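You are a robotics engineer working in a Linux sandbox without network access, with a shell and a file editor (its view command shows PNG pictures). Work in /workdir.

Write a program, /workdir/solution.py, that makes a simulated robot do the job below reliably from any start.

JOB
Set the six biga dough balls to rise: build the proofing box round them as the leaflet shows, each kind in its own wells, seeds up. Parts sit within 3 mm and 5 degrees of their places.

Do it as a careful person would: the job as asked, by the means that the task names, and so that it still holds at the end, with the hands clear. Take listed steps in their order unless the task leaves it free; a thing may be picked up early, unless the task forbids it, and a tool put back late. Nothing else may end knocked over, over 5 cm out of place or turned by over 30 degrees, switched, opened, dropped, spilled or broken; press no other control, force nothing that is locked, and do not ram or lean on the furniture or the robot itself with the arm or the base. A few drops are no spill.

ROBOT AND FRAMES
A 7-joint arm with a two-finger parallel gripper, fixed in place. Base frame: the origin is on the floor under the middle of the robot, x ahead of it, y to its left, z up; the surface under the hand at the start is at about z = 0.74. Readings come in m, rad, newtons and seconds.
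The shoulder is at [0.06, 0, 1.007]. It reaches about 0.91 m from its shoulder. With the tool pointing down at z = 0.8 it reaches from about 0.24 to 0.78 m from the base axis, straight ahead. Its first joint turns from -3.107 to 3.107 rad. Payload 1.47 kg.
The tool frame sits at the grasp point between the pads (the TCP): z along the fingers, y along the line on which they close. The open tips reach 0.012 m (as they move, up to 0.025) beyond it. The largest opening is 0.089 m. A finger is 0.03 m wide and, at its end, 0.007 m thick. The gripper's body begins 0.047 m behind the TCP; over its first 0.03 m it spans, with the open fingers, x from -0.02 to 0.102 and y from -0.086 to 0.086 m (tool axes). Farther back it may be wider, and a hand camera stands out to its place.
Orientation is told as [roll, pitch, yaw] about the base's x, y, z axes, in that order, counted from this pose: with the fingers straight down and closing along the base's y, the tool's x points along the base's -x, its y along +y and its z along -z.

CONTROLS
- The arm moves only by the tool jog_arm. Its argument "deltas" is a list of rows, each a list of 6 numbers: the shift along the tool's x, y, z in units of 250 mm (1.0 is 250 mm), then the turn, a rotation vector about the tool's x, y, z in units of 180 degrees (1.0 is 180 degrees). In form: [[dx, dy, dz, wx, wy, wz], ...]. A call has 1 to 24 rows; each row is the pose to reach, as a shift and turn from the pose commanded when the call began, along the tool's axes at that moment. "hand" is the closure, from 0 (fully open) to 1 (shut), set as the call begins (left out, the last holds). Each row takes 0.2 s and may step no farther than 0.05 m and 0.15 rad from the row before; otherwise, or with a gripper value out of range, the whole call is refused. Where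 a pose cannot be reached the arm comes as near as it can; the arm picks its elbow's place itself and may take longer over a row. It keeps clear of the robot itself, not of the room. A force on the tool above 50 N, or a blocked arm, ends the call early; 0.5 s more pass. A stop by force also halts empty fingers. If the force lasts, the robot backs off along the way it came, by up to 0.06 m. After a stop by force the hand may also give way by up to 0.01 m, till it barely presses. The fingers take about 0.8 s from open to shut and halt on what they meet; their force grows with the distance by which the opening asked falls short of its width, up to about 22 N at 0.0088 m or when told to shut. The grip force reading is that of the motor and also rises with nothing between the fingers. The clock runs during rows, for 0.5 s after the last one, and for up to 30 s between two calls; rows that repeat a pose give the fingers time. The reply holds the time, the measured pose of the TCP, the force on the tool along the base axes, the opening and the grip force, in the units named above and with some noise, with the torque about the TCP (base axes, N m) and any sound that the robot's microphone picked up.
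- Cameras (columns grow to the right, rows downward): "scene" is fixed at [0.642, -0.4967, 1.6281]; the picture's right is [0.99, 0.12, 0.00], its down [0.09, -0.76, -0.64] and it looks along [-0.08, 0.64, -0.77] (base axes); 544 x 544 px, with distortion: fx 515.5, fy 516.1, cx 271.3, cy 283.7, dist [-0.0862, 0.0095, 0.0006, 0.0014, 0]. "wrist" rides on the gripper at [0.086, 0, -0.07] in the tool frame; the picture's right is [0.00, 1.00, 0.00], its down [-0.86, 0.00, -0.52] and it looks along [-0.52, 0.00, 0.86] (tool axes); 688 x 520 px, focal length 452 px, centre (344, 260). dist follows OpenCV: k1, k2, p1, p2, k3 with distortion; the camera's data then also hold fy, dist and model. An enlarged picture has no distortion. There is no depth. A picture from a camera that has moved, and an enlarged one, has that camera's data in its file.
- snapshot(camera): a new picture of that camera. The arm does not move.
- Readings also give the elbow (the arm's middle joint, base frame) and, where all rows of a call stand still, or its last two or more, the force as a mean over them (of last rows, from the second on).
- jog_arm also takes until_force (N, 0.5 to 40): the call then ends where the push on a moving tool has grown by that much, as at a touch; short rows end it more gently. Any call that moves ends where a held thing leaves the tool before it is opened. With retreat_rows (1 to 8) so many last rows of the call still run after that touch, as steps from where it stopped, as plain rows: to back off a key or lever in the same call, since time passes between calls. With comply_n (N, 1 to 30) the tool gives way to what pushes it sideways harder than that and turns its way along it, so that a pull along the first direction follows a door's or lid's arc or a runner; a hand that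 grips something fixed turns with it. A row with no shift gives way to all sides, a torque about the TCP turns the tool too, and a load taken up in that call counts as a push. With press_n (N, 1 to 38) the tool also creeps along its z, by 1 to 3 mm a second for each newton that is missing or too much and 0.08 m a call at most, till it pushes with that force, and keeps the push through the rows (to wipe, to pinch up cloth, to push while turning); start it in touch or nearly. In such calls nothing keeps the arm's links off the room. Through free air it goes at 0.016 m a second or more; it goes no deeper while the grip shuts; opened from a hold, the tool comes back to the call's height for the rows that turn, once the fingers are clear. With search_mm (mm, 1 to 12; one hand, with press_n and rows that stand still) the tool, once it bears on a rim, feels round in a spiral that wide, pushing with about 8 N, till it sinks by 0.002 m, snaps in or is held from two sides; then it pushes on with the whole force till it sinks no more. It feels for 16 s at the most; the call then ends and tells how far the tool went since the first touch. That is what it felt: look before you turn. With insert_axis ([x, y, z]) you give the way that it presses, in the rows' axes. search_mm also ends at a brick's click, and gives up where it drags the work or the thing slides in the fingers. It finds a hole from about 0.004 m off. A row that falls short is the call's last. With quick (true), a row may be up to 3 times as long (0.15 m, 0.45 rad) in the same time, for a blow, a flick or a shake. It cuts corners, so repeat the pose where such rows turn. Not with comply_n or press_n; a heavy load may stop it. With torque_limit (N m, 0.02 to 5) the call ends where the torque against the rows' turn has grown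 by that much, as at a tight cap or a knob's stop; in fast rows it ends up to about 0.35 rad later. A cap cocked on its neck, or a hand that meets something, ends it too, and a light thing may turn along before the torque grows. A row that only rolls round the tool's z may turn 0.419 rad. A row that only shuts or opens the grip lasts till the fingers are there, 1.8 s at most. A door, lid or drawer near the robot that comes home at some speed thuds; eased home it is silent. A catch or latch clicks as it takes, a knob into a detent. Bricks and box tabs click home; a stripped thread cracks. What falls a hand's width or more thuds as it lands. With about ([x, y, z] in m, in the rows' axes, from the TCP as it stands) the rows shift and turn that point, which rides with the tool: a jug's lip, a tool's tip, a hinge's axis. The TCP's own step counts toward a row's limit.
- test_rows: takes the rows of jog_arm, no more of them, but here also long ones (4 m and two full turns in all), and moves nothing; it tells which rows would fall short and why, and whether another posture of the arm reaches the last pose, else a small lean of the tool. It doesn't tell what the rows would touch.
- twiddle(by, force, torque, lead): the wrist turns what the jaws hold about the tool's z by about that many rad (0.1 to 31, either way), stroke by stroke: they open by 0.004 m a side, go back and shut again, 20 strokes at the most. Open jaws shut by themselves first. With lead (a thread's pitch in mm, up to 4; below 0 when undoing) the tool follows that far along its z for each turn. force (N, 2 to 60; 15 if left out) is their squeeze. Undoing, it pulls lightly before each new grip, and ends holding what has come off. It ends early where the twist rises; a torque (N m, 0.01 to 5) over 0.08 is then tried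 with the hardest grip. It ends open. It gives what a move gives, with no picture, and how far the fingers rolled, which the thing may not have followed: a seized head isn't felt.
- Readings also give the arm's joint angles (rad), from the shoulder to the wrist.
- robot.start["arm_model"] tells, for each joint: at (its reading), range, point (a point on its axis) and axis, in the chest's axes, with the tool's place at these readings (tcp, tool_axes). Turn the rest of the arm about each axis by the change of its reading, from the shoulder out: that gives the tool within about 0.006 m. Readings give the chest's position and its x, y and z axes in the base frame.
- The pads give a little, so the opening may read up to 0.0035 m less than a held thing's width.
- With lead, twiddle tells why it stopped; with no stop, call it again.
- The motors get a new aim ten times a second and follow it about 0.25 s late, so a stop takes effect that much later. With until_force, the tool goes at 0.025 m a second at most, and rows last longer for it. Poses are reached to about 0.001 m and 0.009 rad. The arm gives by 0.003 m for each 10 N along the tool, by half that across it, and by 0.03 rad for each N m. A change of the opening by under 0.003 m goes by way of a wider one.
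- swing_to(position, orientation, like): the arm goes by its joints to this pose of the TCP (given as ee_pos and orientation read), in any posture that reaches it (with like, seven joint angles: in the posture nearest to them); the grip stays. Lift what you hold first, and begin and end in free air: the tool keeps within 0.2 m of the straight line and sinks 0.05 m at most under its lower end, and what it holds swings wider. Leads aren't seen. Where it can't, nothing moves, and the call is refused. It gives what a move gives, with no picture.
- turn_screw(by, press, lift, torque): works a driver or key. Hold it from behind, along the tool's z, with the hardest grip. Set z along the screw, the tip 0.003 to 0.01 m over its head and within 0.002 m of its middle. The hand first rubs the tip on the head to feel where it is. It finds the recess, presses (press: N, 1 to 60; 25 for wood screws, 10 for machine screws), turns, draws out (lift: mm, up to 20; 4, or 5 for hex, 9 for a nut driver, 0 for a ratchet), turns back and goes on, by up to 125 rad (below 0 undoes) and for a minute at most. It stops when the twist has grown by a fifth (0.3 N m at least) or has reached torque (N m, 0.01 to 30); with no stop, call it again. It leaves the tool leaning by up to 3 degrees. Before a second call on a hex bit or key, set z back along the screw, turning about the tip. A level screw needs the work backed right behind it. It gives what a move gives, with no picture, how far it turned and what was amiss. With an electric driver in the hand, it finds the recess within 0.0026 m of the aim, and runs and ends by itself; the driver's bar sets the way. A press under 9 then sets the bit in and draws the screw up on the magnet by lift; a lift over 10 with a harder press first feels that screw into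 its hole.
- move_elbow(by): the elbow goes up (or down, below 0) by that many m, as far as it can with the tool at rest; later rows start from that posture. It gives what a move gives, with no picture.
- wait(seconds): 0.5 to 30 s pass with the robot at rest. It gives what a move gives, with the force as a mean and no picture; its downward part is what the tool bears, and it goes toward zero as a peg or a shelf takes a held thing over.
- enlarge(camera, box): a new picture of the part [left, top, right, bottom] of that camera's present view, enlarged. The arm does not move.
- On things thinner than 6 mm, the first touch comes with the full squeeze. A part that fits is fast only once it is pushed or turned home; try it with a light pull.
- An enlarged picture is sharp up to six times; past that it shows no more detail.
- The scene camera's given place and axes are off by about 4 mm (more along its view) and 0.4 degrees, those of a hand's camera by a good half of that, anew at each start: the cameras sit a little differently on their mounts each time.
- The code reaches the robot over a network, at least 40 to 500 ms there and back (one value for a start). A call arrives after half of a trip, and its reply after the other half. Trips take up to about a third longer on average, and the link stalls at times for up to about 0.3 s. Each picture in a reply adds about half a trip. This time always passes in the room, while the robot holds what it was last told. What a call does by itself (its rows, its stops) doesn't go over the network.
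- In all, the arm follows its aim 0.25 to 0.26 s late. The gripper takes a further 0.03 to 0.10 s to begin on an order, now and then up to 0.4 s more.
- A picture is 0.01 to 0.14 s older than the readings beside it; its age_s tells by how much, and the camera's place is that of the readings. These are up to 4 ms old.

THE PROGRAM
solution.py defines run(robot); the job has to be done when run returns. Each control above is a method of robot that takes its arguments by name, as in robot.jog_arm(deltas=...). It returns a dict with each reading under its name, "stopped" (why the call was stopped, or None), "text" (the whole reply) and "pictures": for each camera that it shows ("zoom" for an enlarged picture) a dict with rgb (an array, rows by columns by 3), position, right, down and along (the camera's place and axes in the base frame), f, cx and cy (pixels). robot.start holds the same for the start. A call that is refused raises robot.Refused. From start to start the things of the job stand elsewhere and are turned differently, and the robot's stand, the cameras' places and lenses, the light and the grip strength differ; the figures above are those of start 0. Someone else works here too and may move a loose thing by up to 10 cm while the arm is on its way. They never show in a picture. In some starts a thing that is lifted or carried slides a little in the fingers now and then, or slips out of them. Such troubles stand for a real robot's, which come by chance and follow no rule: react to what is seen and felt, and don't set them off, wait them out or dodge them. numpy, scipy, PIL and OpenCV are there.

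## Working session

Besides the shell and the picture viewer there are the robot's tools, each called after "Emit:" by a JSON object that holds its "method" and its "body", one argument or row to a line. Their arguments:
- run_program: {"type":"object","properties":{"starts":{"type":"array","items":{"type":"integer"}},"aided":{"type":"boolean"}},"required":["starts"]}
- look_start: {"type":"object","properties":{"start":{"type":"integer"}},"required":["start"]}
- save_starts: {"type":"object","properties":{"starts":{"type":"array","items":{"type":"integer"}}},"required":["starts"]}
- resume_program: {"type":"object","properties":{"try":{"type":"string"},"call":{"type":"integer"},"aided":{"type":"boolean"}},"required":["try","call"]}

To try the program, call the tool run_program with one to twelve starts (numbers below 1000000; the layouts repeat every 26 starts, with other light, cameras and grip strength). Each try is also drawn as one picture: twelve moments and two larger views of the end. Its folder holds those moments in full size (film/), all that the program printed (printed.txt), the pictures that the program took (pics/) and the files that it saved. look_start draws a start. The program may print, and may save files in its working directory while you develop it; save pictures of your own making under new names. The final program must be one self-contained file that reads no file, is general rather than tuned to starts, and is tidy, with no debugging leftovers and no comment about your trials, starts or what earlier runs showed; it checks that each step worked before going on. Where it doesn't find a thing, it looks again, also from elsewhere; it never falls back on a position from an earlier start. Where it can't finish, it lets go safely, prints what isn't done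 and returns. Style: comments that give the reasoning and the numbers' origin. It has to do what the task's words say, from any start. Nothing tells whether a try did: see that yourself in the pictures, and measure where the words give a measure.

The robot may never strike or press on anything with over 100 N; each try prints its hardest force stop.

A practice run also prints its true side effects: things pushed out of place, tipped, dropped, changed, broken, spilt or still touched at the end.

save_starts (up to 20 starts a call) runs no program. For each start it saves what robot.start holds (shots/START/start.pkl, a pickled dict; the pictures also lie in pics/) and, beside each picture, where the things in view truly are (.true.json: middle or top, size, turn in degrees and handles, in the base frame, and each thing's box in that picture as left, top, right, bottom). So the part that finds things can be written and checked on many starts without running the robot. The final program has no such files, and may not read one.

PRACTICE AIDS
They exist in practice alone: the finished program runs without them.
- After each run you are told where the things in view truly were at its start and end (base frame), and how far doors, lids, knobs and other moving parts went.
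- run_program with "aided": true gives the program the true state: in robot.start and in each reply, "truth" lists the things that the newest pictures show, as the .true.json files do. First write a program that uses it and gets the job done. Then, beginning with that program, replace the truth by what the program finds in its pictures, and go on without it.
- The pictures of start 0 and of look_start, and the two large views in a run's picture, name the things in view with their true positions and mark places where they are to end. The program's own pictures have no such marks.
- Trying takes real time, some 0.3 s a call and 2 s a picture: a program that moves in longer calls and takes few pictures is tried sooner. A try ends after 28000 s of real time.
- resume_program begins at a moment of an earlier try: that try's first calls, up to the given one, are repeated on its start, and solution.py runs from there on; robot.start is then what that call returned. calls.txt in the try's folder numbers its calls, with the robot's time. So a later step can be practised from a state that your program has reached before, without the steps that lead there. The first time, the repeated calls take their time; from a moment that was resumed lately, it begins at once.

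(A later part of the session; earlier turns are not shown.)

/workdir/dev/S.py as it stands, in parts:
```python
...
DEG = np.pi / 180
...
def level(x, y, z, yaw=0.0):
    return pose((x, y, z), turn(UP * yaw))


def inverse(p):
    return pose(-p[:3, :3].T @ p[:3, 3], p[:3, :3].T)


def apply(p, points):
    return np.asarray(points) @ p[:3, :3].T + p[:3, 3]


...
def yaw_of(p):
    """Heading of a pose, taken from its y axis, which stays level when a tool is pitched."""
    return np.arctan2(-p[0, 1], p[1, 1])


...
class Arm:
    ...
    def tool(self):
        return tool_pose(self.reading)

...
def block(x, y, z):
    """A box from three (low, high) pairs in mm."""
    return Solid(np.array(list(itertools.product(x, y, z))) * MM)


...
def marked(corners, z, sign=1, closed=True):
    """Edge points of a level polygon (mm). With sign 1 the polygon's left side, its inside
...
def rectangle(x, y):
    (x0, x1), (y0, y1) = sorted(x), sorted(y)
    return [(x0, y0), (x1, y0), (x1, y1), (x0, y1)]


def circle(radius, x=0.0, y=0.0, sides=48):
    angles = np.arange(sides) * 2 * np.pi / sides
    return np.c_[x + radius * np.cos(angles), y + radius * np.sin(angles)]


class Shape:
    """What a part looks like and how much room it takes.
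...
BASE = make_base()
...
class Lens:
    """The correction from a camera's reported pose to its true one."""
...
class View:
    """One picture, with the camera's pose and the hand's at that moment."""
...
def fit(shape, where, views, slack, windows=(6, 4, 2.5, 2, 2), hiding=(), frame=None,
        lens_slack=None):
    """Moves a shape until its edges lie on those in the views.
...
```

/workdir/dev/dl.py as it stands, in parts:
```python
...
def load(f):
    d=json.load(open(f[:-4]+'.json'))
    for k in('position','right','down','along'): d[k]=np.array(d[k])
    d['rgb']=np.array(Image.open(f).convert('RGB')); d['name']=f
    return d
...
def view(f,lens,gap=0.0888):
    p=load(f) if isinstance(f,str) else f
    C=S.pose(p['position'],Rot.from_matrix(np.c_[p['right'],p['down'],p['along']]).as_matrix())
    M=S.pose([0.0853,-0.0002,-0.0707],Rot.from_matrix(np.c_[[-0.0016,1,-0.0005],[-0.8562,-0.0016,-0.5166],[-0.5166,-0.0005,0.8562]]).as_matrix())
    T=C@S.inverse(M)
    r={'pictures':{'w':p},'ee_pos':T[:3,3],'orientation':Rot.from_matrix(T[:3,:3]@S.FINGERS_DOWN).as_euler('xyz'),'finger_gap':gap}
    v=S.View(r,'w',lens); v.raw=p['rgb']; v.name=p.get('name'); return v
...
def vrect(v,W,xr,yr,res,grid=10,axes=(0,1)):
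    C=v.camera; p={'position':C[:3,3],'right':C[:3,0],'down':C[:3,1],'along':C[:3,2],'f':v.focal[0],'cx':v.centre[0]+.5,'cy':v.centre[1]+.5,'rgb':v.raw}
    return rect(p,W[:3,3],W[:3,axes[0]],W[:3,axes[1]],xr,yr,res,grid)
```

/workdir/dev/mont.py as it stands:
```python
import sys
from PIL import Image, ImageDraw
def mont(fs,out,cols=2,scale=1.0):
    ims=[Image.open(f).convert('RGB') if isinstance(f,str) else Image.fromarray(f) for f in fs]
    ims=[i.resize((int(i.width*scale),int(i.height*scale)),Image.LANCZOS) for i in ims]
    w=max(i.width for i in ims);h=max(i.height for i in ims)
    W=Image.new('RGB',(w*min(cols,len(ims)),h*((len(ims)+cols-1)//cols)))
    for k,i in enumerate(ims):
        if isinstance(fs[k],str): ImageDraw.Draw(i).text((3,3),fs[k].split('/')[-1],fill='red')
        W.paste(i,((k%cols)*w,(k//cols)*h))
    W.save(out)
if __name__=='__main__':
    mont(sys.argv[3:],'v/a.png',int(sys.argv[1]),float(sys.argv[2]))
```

Emit:
{"method": "run_program", "body": {
  "starts": [22,11],
  "aided": true
}}

```text
start 22: the program ran to its end; ended at 97 s after 82 calls; force stops 0; side effects: none; picture: runs/009_start22/film.png
truly, at the start (base frame, m): proofing box base middle [0.474, -0.027, 0.799], turned -89.0 degrees; terracotta warming tile middle [0.324, 0.018, 0.748], turned 94.0 degrees; roll pan middle [0.546, -0.303, 0.752], turned -89.0 degrees; wooden rail middle [0.6, -0.048, 0.75], turned -90.0 degrees; wooden rail middle [0.65, -0.006, 0.75], turned 78.0 degrees; floured dough ball middle [0.368, -0.363, 0.77], turned 40.0 degrees; poppy seed dough ball middle [0.398, -0.493, 0.758], turned 158.0 degrees; poppy seed dough ball middle [0.425, -0.252, 0.77], turned 156.0 degrees; flax seed dough ball middle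 [0.284, -0.484, 0.758], turned -79.0 degrees; flax seed dough ball middle [0.35, -0.191, 0.764], turned 166.0 degrees; short side pane middle [0.513, 0.223, 0.797], turned -87.0 degrees; short side pane middle [0.553, 0.225, 0.797], turned -87.0 degrees; long side pane middle [0.593, 0.227, 0.797], turned -87.0 degrees; long side pane middle [0.633, 0.229, 0.797], turned -87.0 degrees; proofing box lid middle [0.382, 0.286, 0.759], turned -91.0 degrees; dial thermometer middle [0.785, -0.325, 0.753], turned -117.0 degrees
truly, at the end (base frame, m): proofing box base middle [0.474, -0.027, 0.799], turned -89.0 degrees; terracotta warming tile middle [0.324, 0.018, 0.748], turned 94.0 degrees; roll pan middle [0.546, -0.303, 0.752], turned -89.0 degrees; wooden rail middle [0.6, -0.048, 0.75], turned -90.0 degrees; wooden rail middle [0.65, -0.006, 0.75], turned 78.0 degrees; floured dough ball middle [0.297, -0.282, 0.77], turned 165.0 degrees; floured dough ball middle [0.368, -0.363, 0.77], turned 40.0 degrees; poppy seed dough ball middle [0.398, -0.493, 0.758], turned 158.0 degrees; poppy seed dough ball middle [0.425, -0.252, 0.77], turned 156.0 degrees; flax seed dough ball middle [0.284, -0.484, 0.758], turned -79.0 degrees; flax seed dough ball middle [0.35, -0.191, 0.764], turned 166.0 degrees; short side pane middle [0.513, 0.223, 0.797], turned -87.0 degrees; short side pane middle [0.553, 0.225, 0.797], turned -87.0 degrees; long side pane middle [0.593, 0.227, 0.797], turned -87.0 degrees; long side pane middle [0.633, 0.229, 0.797], turned -87.0 degrees; proofing box lid middle [0.382, 0.286, 0.759], turned -91.0 degrees
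-66.0 55.0
no posture thermo 3.141592653589793
no posture thermo 3.141592653589793
no posture thermo -1.2
no posture thermo 1.2
no posture ball 3.141592653589793
no posture tilted 3.141592653589793
{'name': 'dial thermometer', 'centre': [0.785, -0.325, 0.753], 'size': [0.042, 0.042, 0.072], 'yaw': -117.0, 'tilt': 72, 'foot_top_z': [0.717, 0.788]}
{'name': 'leaflet', 'centre': [0.805, -0.001, 0.873], 'size': [0.42, 0.193, 0.265], 'yaw': -90.0, 'tilt': 0, 'foot_top_z': [0.74, 1.005]}
{'name': 'thermometer block', 'centre': [0.538, -0.475, 0.772], 'size': [0.048, 0.048, 0.065], 'yaw': -90.0, 'tilt': 0, 'foot_top_z': [0.74, 0.805]}
{'name': 'floured board', 'centre': [0.357, -0.326, 0.746], 'size': [0.24, 0.155, 0.012], 'yaw': -93.0, 'tilt': 0, 'foot_top_z': [0.74, 0.752]}

start 11: the program ran to its end; ended at 62 s after 57 calls; force stops 0; side effects: none; picture: runs/009_start11/film.png
truly, at the start (base frame, m): proofing box base middle [0.386, 0.365, 0.799], turned -44.0 degrees; terracotta warming tile middle [0.278, 0.231, 0.748], turned -29.0 degrees; roll pan middle [0.651, 0.238, 0.752], turned -67.0 degrees; wooden rail middle [0.499, 0.423, 0.75], turned -46.0 degrees; wooden rail middle [0.483, 0.527, 0.75], turned -36.0 degrees; floured dough ball middle [0.334, 0.126, 0.758], turned 12.0 degrees; floured dough ball middle [0.612, 0.028, 0.77], turned -50.0 degrees; poppy seed dough ball middle [0.495, 0.127, 0.77], turned -122.0 degrees; poppy seed dough ball middle [0.566, -0.095, 0.76], turned 167.0 degrees; flax seed dough ball middle [0.706, -0.009, 0.758], turned 6.0 degrees; flax seed dough ball middle [0.561, 0.089, 0.77], turned -50.0 degrees; short side pane middle [0.238, 0.608, 0.797], turned -29.0 degrees; short side pane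 middle [0.258, 0.643, 0.797], turned -29.0 degrees; long side pane middle [0.277, 0.678, 0.797], turned -29.0 degrees; long side pane middle [0.297, 0.713, 0.797], turned -29.0 degrees; proofing box lid middle [0.111, 0.501, 0.759], turned -50.0 degrees
truly, at the end (base frame, m): proofing box base middle [0.386, 0.365, 0.799], turned -44.0 degrees; terracotta warming tile middle [0.278, 0.231, 0.748], turned -29.0 degrees; roll pan middle [0.651, 0.238, 0.752], turned -67.0 degrees; wooden rail middle [0.499, 0.423, 0.75], turned -46.0 degrees; wooden rail middle [0.483, 0.527, 0.75], turned -36.0 degrees; floured dough ball middle [0.334, 0.126, 0.758], turned 12.0 degrees; floured dough ball middle [0.612, 0.028, 0.77], turned -50.0 degrees; poppy seed dough ball middle [0.495, 0.127, 0.77], turned -122.0 degrees; poppy seed dough ball middle [0.566, -0.095, 0.76], turned 167.0 degrees; flax seed dough ball middle [0.706, -0.009, 0.758], turned 6.0 degrees; flax seed dough ball middle [0.561, 0.089, 0.77], turned -50.0 degrees; short side pane middle [0.258, 0.643, 0.797], turned -29.0 degrees; long side pane middle [0.277, 0.678, 0.797], turned -29.0 degrees; long side pane middle [0.297, 0.713, 0.797], turned -29.0 degrees; proofing box lid middle [0.111, 0.501, 0.759], turned -50.0 degrees; dial thermometer middle [0.832, 0.124, 0.783], turned 27.0 degrees
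-16.0 104.0
no posture thermo 3.141592653589793
no posture thermo 3.141592653589793
no posture thermo -1.2
no posture thermo 1.2
```

```bash
cd /workdir; cat > dev/t3.py <<'E'
from dl import *; from S import *
ims=[]
for f in sorted(glob.glob('runs/009*/data.pkl'))[::-1]:
    st,out,tr=pickle.load(open(f,'rb')); print(f)
    b=[t for t in tr if t['name']=='proofing box base'][0]
    L=Lens(); vs=[View(d,'wrist',L) for tag,d in out if tag=='base']
    W=level(*b['centre'][:2],.74,b['yaw']*DEG)
    g=fit(BASE,W,vs,[.01,.01,.01,0,0,.05],windows=(10,8,6,4,3,2,2,2),lens_slack=[.003]*3+[.006]*3)
    for mode in (0,1):
        vs=[View(d,'wrist',L) for tag,d in out if tag=='step']
        if mode:
            M=inverse(vs[0].tool)@vs[0].reported
            for v in vs: v.reported=v.tool@M
        e=[]
        for v in vs:
            h=fit(BASE,g.where,[v],[.01,.01,.01,0,0,.05],windows=(3,2,2)); e.append(np.r_[(h.where-g.where)[:3,3],yaw_of(h.where)-yaw_of(g.where)]*1e3)
        print(mode,'   std',np.std(e,0).round(2))
    ims+=[d['pictures']['zoom']['rgb'] for tag,d in out if 'zoom' in tag]
mont(ims,'v/a.png',4,0.6)
E
python3 dev/t3.py
```

```text
runs/009_start22/data.pkl
0    std [0.06 0.07 0.12 0.15]
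1    std [0.24 0.22 0.16 0.44]
runs/009_start11/data.pkl
0    std [0.08 0.13 0.04 0.15]
1    std [0.05 0.12 0.09 0.07]
```

View /workdir/v/a.png

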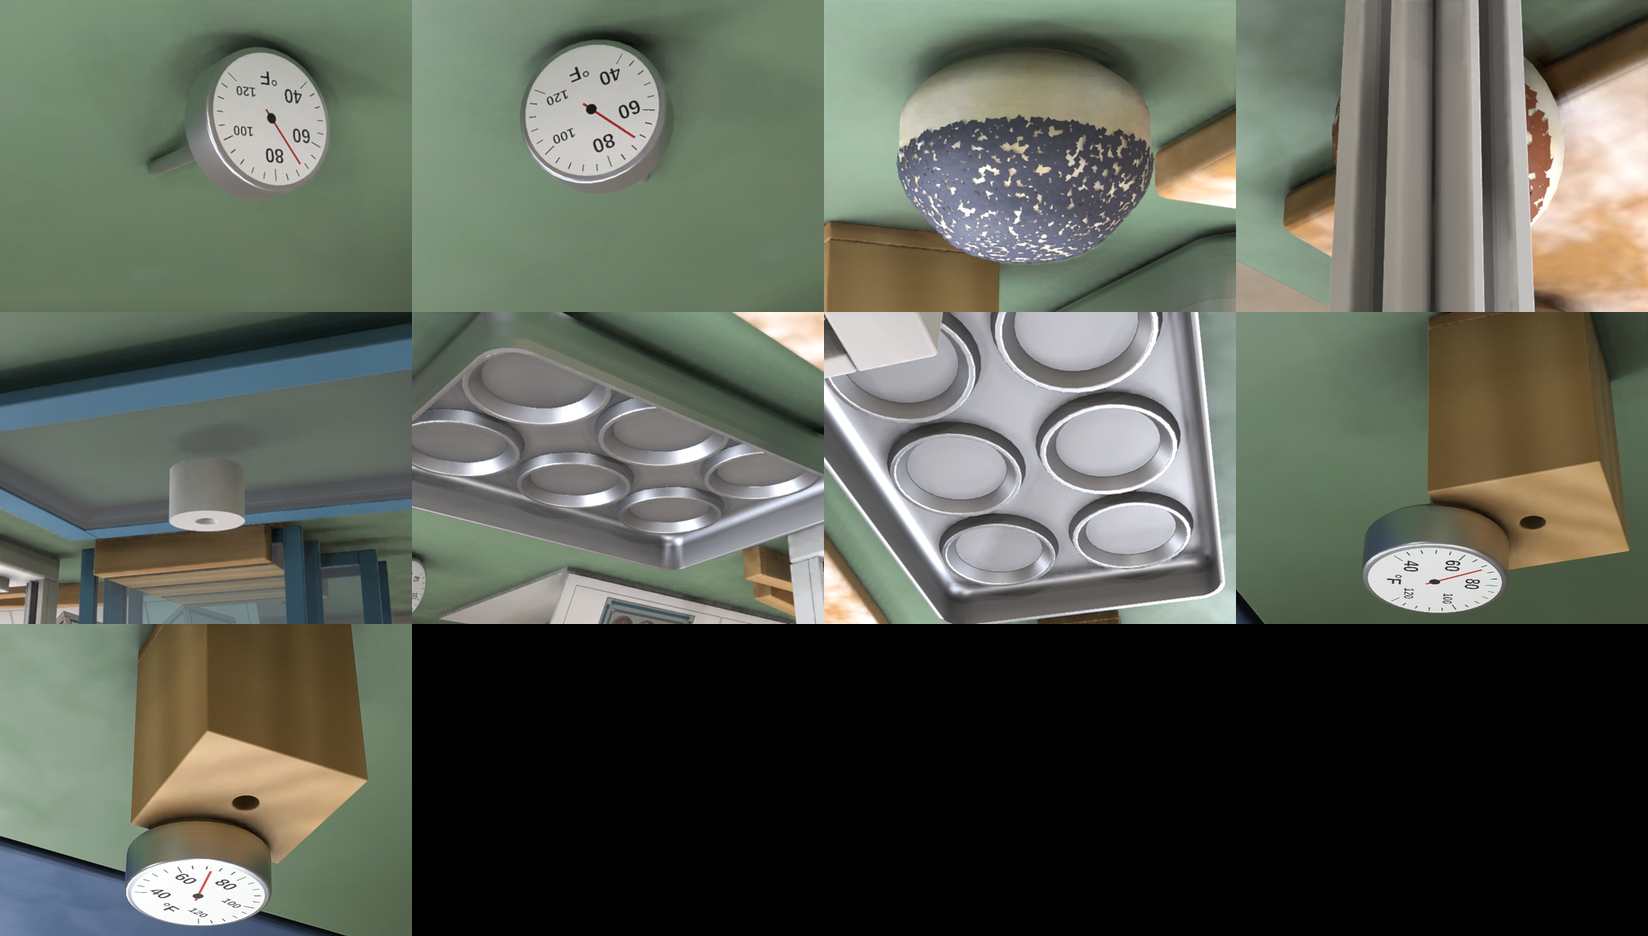

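```bash
cd /workdir; cat > dev/t4.py <<'E'
from dl import *; from S import *
st,out,tr=pickle.load(open('runs/009_start22/data.pkl','rb'))
b=[t for t in tr if t['name']=='proofing box base'][0]
L=Lens()
def VV(tag):
    o=[]
    for t,d in out:
        if t==tag:
            c='zoom' if 'zoom' in tag else 'wrist'
            v=View(d,c,L); v.raw=d['pictures'][c]['rgb']; o.append(v)
    return o
g=fit(BASE,level(*b['centre'][:2],.74,b['yaw']*DEG),VV('base'),[.01,.01,.01,0,0,.05],windows=(10,8,6,4,3,2,2,2),lens_slack=[.003]*3+[.006]*3)
dummy=[block((0,1),(0,1),(-50,-49))]
def zfit(marks,W,vs,col=(.33,.33,.33),win=(6,4,3,2,2)):
    sh=Shape(dummy,col,marks,outlined=False)
    f=fit(sh,W,vs,[.003,.003,.01,0,0,.02],windows=win,frame=W); return ((inverse(W)@f.where)[:3,3]*1e3).round(2),round(f.support,2),f.where
ims=[]
v=VV('ballzoom')[0]; c=np.array([0.398,-0.493,.74]); d=v.eye-c
ims.append(vrect(v,level(*c,np.arctan2(d[1],d[0])+np.pi/2),(-30,30),(-10,50),0.12,5,(0,2)))
print('ball elev',np.degrees(np.arctan2(d[2]-.018,np.hypot(*d[:2]))))
D=level(0.382,0.286,.74,-91*DEG); v=VV('lidzoom')[0]; print('eye in lid',apply(inverse(D),v.eye))
ims.append(vrect(v,D@level(-.123,0,0),(-60,0),(-10,50),0.12,5,(1,2)) if abs(apply(inverse(D),v.eye)[0])>abs(apply(inverse(D),v.eye)[1]) else None)
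ims.append(vrect(v,D,(-30,30),(-10,50),0.12,5,(1,2)))
mont(ims,'v/a.png',3)
P=level(0.546,-0.303,.74,-89*DEG); vs=VV('pan')+VV('survey')[:1]
wells=[(x,y) for x in(-65,0,65) for y in(-33.5,33.5)]
for r,z,s in[(22,3,1),(27.5,9,-1),(29.7,3,-1)]:
    print(r,z,zfit([marked(circle(r,x,y),z,s) for x,y in wells],P,vs,win=(4,3,2,2))[:2])
L0=Lens(); L0.fix,W=pickle.load(open('dev/cal0.pkl','rb'))
V=lambda n:view('runs/005_start0/pics/%s.png'%n,L0)
vs=[V(n+'_wrist') for n in('065','070','083','089')]; P=level(.6825,.154,.74,-42*DEG)
for r,z,s in[(22,3,1),(27.5,9,-1),(28.5,9,1),(29.7,3,-1)]:
    print(r,z,zfit([marked(circle(r,x,y),z,s) for x,y in wells],P,vs,win=(3,3,2,2))[:2])
print('rim',zfit([marked(rectangle((-102,102),(-72,72)),24)],P,vs)[:2])
vs=[V(n+'_wrist') for n in('028','034','041')]; D=level(.1645,.449,.74,-44*DEG)
print('lid outer',zfit([marked(rectangle((-123,123),(-93,93)),12)],D,vs,col=(-1,0,1))[:2])
print('lid inner',zfit([marked(rectangle((-103,103),(-73,73)),12,-1)],D,vs,col=(-1,0,1))[:2])
print('knob',zfit([marked(circle(17.2),37)],D,vs)[:2])
E
python3 dev/t4.py
```

```text
ball elev 17.80069758402879
eye in lid [-0.10424005 -0.29361571  0.12422268]Traceback (most recent call last):
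  File "/workdir/dev/t4.py", line 24, in <module>
    mont(ims,'v/a.png',3)
    ~~~~^^^^^^^^^^^^^^^^^
  File "/workdir/dev/mont.py", line 4, in mont
    ims=[Image.open(f).convert('RGB') if isinstance(f,str) else Image.fromarray(f) for f in fs]
                                                                ~~~~~~~~~~~~~~~^^^
    arr = obj.__array_interface__
          ^^^^^^^^^^^^^^^^^^^^^^^
AttributeError: 'NoneType' object has no attribute '__array_interface__'
```

View /workdir/v/a.png

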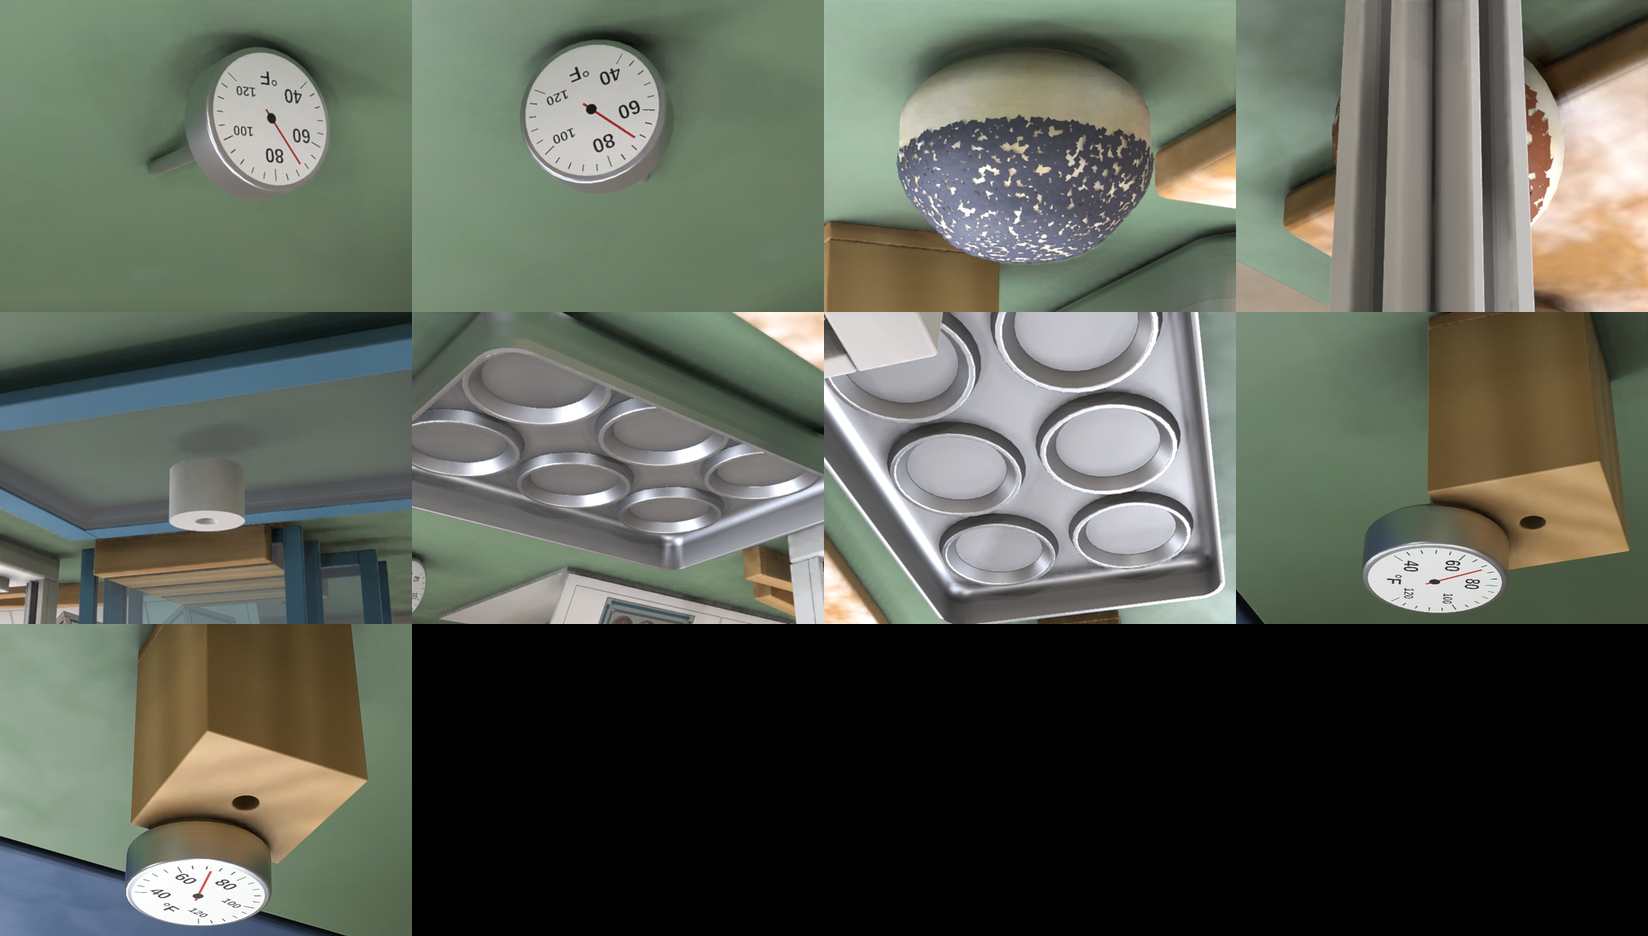

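```bash
cd /workdir; python3 - <<'E'
s=open('dev/t4.py').read()
i=s.index("ims.append(vrect(v,D@level(-.123"); j=s.index("mont(ims")
s=s[:i]+"ims.append(vrect(v,D@level(0,-.093,0),(-60,0),(-10,50),0.12,5,(0,2)))\nims.append(vrect(v,level(*D[:3,3],yaw_of(D)-0.34),(-30,30),(-10,50),0.12,5,(0,2)))\n"+s[j:]
open('dev/t4.py','w').write(s)
E
python3 dev/t4.py
```

```text
ball elev 17.80069758402879
eye in lid [-0.10424005 -0.29361571  0.12422268]
22 3 (array([-0.47,  1.2 ,  0.13]), np.float64(0.59))
27.5 9 (array([-1.83, -1.14,  0.17]), np.float64(0.49))
29.7 3 (array([-0.21,  0.39,  0.24]), np.float64(0.52))
22 3 (array([ 0.76, -0.46, -1.81]), np.float64(0.82))
27.5 9 (array([-0.77,  0.45,  0.91]), np.float64(0.38))
28.5 9 (array([ 0.83, -0.52, -3.24]), np.float64(0.71))
29.7 3 (array([-0.  , -0.59, -0.13]), np.float64(0.56))
rim (array([-0.73, -0.1 ,  2.83]), np.float64(0.5))
lid outer (array([-0.31,  0.48,  2.16]), np.float64(0.86))
lid inner (array([-0.25,  0.47,  2.09]), np.float64(0.87))
knob (array([0.2 , 0.48, 0.18]), np.float64(1.0))
```

View /workdir/v/a.png

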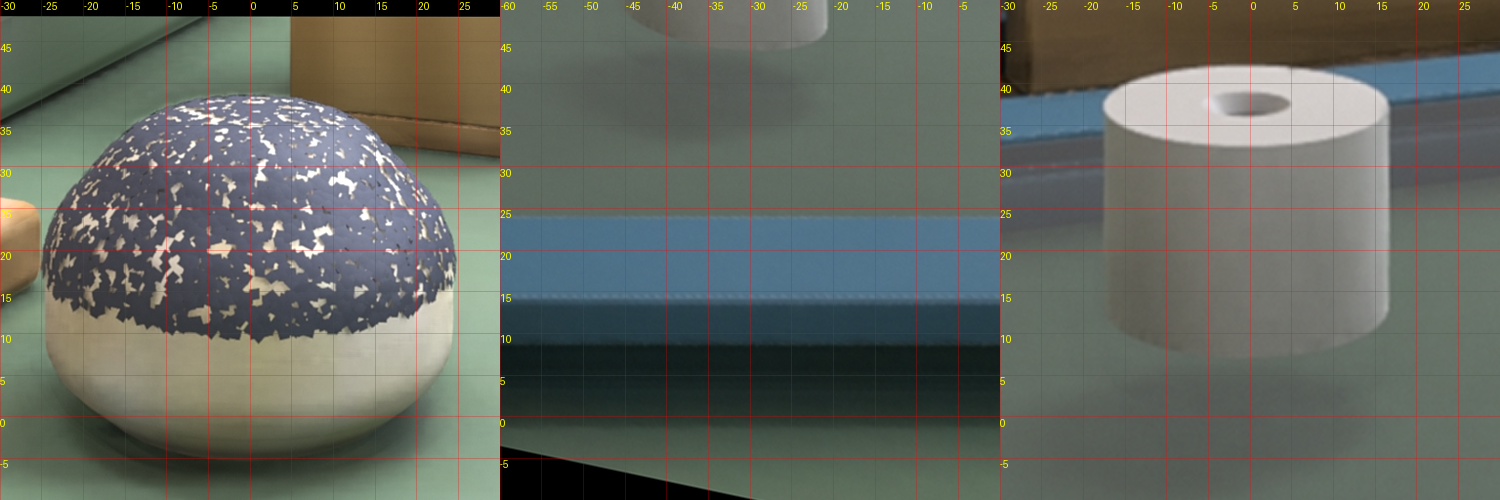

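```bash
cd /workdir && ls -la . dev dev/src runs && wc -l dev/src/* && cat dev/src/10_geom.py dev/src/20_arm.py
```

```text
.:
total 60
drwxr-xr-x  8 agent agent  4096 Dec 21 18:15 .
drwxr-xr-x 22 root  root   4096 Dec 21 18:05 ..
drwxr-xr-x  3 agent agent  4096 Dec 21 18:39 dev
drwxr-xr-x  2 agent agent  4096 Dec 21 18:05 pics
drwxr-xr-x 14 agent agent  4096 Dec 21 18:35 runs
drwxr-xr-x 28 agent agent  4096 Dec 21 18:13 shots
-rw-r--r--  1 agent agent 27895 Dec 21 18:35 solution.py
drwxr-xr-x  3 agent agent  4096 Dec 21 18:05 start0
drwxr-xr-x  2 agent agent  4096 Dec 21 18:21 v

dev:
total 80
drwxr-xr-x 3 agent agent  4096 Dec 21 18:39 .
drwxr-xr-x 8 agent agent  4096 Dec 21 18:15 ..
-rw-r--r-- 1 agent agent 24498 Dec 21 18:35 S.py
-rw-r--r-- 1 agent agent   339 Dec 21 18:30 build.py
-rw-r--r-- 1 agent agent   440 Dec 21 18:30 cal0.pkl
-rw-r--r-- 1 agent agent  2794 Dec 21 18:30 dl.py
-rw-r--r-- 1 agent agent  2060 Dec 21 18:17 explore_head.py
-rw-r--r-- 1 agent agent   679 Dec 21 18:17 mont.py
drwxr-xr-x 2 agent agent  4096 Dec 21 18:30 src
-rw-r--r-- 1 agent agent  1015 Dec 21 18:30 t1.py
-rw-r--r-- 1 agent agent  1247 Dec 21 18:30 t2.py
-rw-r--r-- 1 agent agent   954 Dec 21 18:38 t3.py
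-rw-r--r-- 1 agent agent  2273 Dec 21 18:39 t4.py
-rw-r--r-- 1 agent agent  3395 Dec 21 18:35 x_close.py
-rw-r--r-- 1 agent agent  2688 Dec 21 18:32 x_collect.py

dev/src:
total 44
drwxr-xr-x 2 agent agent 4096 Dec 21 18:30 .
drwxr-xr-x 3 agent agent 4096 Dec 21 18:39 ..
-rw-r--r-- 1 agent agent 2033 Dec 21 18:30 10_geom.py
-rw-r--r-- 1 agent agent 6614 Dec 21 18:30 20_arm.py
-rw-r--r-- 1 agent agent 5602 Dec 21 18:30 30_shapes.py
-rw-r--r-- 1 agent agent 1310 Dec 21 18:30 40_parts.py
-rw-r--r-- 1 agent agent 8941 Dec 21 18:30 50_vision.py

runs:
total 56
drwxr-xr-x 14 agent agent 4096 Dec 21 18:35 .
drwxr-xr-x  8 agent agent 4096 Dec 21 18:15 ..
drwxr-xr-x  4 agent agent 4096 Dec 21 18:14 003_start0
drwxr-xr-x  4 agent agent 4096 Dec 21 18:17 004_start0
drwxr-xr-x  4 agent agent 4096 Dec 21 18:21 005_start0
drwxr-xr-x  4 agent agent 4096 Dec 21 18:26 006_start0
drwxr-xr-x  4 agent agent 4096 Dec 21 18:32 007_start0
drwxr-xr-x  4 agent agent 4096 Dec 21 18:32 007_start11
drwxr-xr-x  4 agent agent 4096 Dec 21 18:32 007_start14
drwxr-xr-x  4 agent agent 4096 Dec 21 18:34 008_start0
drwxr-xr-x  4 agent agent 4096 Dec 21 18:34 008_start11
drwxr-xr-x  4 agent agent 4096 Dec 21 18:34 008_start22
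drwxr-xr-x  4 agent agent 4096 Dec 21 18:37 009_start11
drwxr-xr-x  4 agent agent 4096 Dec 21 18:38 009_start22
   86 dev/src/10_geom.py
  144 dev/src/20_arm.py
  122 dev/src/30_shapes.py
   28 dev/src/40_parts.py
  176 dev/src/50_vision.py
  556 total
import itertools

import cv2
import numpy as np
from scipy.spatial import ConvexHull
from scipy.spatial.transform import Rotation

MM = 1e-3
DEG = np.pi / 180
UP = np.array([0.0, 0.0, 1.0])
TABLE = 0.74                              # height of the table, from the robot's data sheet
FINGERS_DOWN = np.diag([-1.0, 1.0, -1.0])  # the tool's axes at orientation [0, 0, 0]


class Trouble(Exception):
    """A step did not work; the message says what was seen or felt."""


# --------------------------------------------------------------------------------------
# Poses are 4 x 4 matrices
# --------------------------------------------------------------------------------------

def turn(vector):
    return cv2.Rodrigues(np.asarray(vector, float))[0]


def turn_vector(matrix):
    return Rotation.from_matrix(matrix[:3, :3]).as_rotvec()


def pose(position=(0, 0, 0), axes=np.eye(3)):
    result = np.eye(4)
    result[:3, :3], result[:3, 3] = axes, position
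    return result


def level(x, y, z, yaw=0.0):
    return pose((x, y, z), turn(UP * yaw))


def inverse(p):
    return pose(-p[:3, :3].T @ p[:3, 3], p[:3, :3].T)


def apply(p, points):
    return np.asarray(points) @ p[:3, :3].T + p[:3, 3]


def shifted(p, by):
    return pose(p[:3, 3] + by, p[:3, :3])


def raised(p, by):
    return shifted(p, UP * by)


def at_height(p, z):
    return raised(p, z - p[2, 3])


def wrap(angle, period=2 * np.pi):
    return (angle + period / 2) % period - period / 2


def yaw_of(p):
    """Heading of a pose, taken from its y axis, which stays level when a tool is pitched."""
    return np.arctan2(-p[0, 1], p[1, 1])


def tilt_of(p):
    return np.arccos(np.clip(p[2, 2], -1, 1))


def distance(a, b):
    return np.linalg.norm(a[:3, 3] - b[:3, 3])


def tool_axes(yaw, pitch=0.0):
    """Fingers down, camera looking towards yaw. Pitch raises the camera over the fingers."""
    return turn(UP * yaw) @ turn((0, pitch, 0)) @ FINGERS_DOWN


def unit(v):
    return v / np.maximum(np.linalg.norm(v, axis=-1, keepdims=True), 1e-12)


# --------------------------------------------------------------------------------------
# The arm
# --------------------------------------------------------------------------------------

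FULL_GAP = 0.0888


def tip_depth(gap):
    """How far the finger tips stand beyond the TCP. The fingers swing on links, so the
    depth follows a circle through 12 mm (open) and 25 mm (nearly shut)."""
    return 0.0253 - 0.053 + np.sqrt(0.053 ** 2 - (gap / 2 - 0.0093) ** 2)


def tool_pose(reading):
    angles = Rotation.from_euler("xyz", reading["orientation"])
    return pose(reading["ee_pos"], angles.as_matrix() @ FINGERS_DOWN)


class Arm:
    """Moves the tool to poses given in the base frame."""

    def __init__(self, robot):
        self.robot = robot
        self.reading = robot.start
        self.aim = self.tool               # the pose last commanded; jog rows count from it
        model = robot.start["arm_model"]
        chest = pose(robot.start["chest position"], np.transpose(robot.start["chest axes"]))
        self.rest = np.array(model["at"])
        self.rest_tool = pose(apply(chest, model["tcp"]), self.tool[:3, :3])
        self.pivots = apply(chest, model["point"])
        self.axes = unit(np.array(model["axis"]) @ chest[:3, :3].T)
        self.limits = np.array(model["range"])

    @property
    def tool(self):
        return tool_pose(self.reading)

    @property
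    def gap(self):
        return self.reading["finger_gap"]

    @property
    def joints(self):
        return np.array(self.reading["joint angles"])

    def bearing(self, point):
        """Direction and distance of a point from the shoulder, seen from above."""
        d = np.asarray(point)[:2] - self.pivots[0, :2]
        return np.arctan2(d[1], d[0]), np.hypot(*d)

    def forward(self, joints):
        """The tool's pose and the 6 x 7 Jacobian at these joint angles."""
        link, axes, pivots = np.eye(4), np.empty((7, 3)), np.empty((7, 3))
        for k, change in enumerate(joints - self.rest):
            axes[k], pivots[k] = link[:3, :3] @ self.axes[k], apply(link, self.pivots[k])
            r = turn(self.axes[k] * change)
            link = link @ pose(self.pivots[k] - r @ self.pivots[k], r)
        tool = link @ self.rest_tool
        return tool, np.vstack([np.cross(axes, tool[:3, 3] - pivots).T, axes.T])

    def posture(self, goal):
        """Joint angles for a pose with the elbow straight up, or None.

        Poses near the stretched arm (joint 4), the straight wrist (joint 6) or a joint's
        end count as out of reach, as small corrections are not possible there."""
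        heading, _ = self.bearing(goal[:3, 3] - 0.25 * goal[:3, 2])
        q = np.array([heading, 0.4, 0, 1.6, 0, 1.2, wrap(heading - yaw_of(goal) - np.pi)])
        free = [0, 1, 3, 4, 5, 6]
        for _ in range(20):
            tool, jacobian = self.forward(q)
            error = np.r_[goal[:3, 3] - tool[:3, 3], turn_vector(goal @ inverse(tool))]
            if np.abs(error).max() < 3e-4:
                q[6] = wrap(q[6])
                inside = (q > self.limits[:, 0] + 0.2) & (q < self.limits[:, 1] - 0.2)
                return q if inside.all() and q[3] > 0.6 and q[5] > 0.3 else None
            j = jacobian[:, free]
            step = np.linalg.solve(j.T @ j + 1e-5 * np.eye(6), j.T @ error)
            q[free] += step * min(1, 0.5 / np.abs(step).max())
        return None

    def jog(self, poses, **options):
        """Runs through the poses; returns why the robot stopped early, or None."""
        for first in range(0, len(poses), 20):
            part = poses[first:first + 20]
            local = [inverse(self.aim) @ p for p in part]
            rows = [np.r_[p[:3, 3] / 0.25, turn_vector(p) / np.pi].tolist() for p in local]
            self.reading = self.robot.jog_arm(deltas=rows, **options)
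            self.aim = part[-1]
            # After a stop, or a row that fell short, the robot aims at where it stands.
            miss = inverse(self.aim) @ self.tool
            astray = np.linalg.norm(miss[:3, 3]) > 4 * MM or np.linalg.norm(turn_vector(miss)) > 0.02
            if self.reading["stopped"] or astray:
                self.aim = self.tool
                return self.reading["stopped"] or "the arm fell short"
        return None

    def line(self, goal, step=0.04, spin=None):
        """Poses along the straight way to the goal, eased at both ends.

        spin is the turn about the vertical, where the short way round is not wanted."""
        start = self.aim
        spin = wrap(yaw_of(goal) - yaw_of(start)) if spin is None else spin
        lean = turn_vector(turn(-UP * spin) @ goal[:3, :3] @ start[:3, :3].T)
        rows = max(distance(start, goal) / step, (abs(spin) + np.linalg.norm(lean)) / 0.14)
        speeds = np.ones(max(int(np.ceil(rows)), 1))
        if len(speeds) > 2:
            speeds = np.r_[0.5, speeds[1:], 0.5]
        return [pose(start[:3, 3] + s * (goal[:3, 3] - start[:3, 3]),
                     turn(UP * spin * s) @ turn(lean * s) @ start[:3, :3])
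                for s in np.cumsum(speeds) / speeds.sum()]

    def move(self, goal, step=0.04, spin=None, **options):
        """A move through free air. The last row is repeated so that the arm is at rest."""
        stop = self.jog(self.line(goal, step, spin) + [goal], **options)
        if stop:
            raise Trouble(f"a move ended early ({stop})")

    def spin_to(self, goal):
        """The turn about the vertical that keeps the last joint inside its range."""
        q = self.posture(goal)
        if q is None:
            raise Trouble("a pose is out of reach")
        short = wrap(yaw_of(goal) - yaw_of(self.aim))
        swept = self.bearing(goal[:3, 3])[0] - self.bearing(self.aim[:3, 3])[0]
        wanted = swept - (q[6] - self.joints[6])
        return wanted + wrap(short - wanted)

    def swing(self, goal):
        """A move by the joints, which also brings the elbow back up."""
        q = self.posture(goal)
        if q is None:
            raise Trouble("a pose is out of reach")
        angles = Rotation.from_matrix(goal[:3, :3] @ FINGERS_DOWN).as_euler("xyz")
        self.reading = self.robot.swing_to(position=goal[:3, 3].tolist(),
                                           orientation=angles.tolist(), like=q.tolist())
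        self.aim = goal
        if self.reading["stopped"] or distance(self.tool, goal) > 4 * MM:
            self.aim = self.tool
            raise Trouble(f"a swing ended early ({self.reading['stopped']})")

    def set_gap(self, gap):
        self.jog([self.aim], hand=float(np.clip(1 - gap / FULL_GAP, 0, 1)))
```

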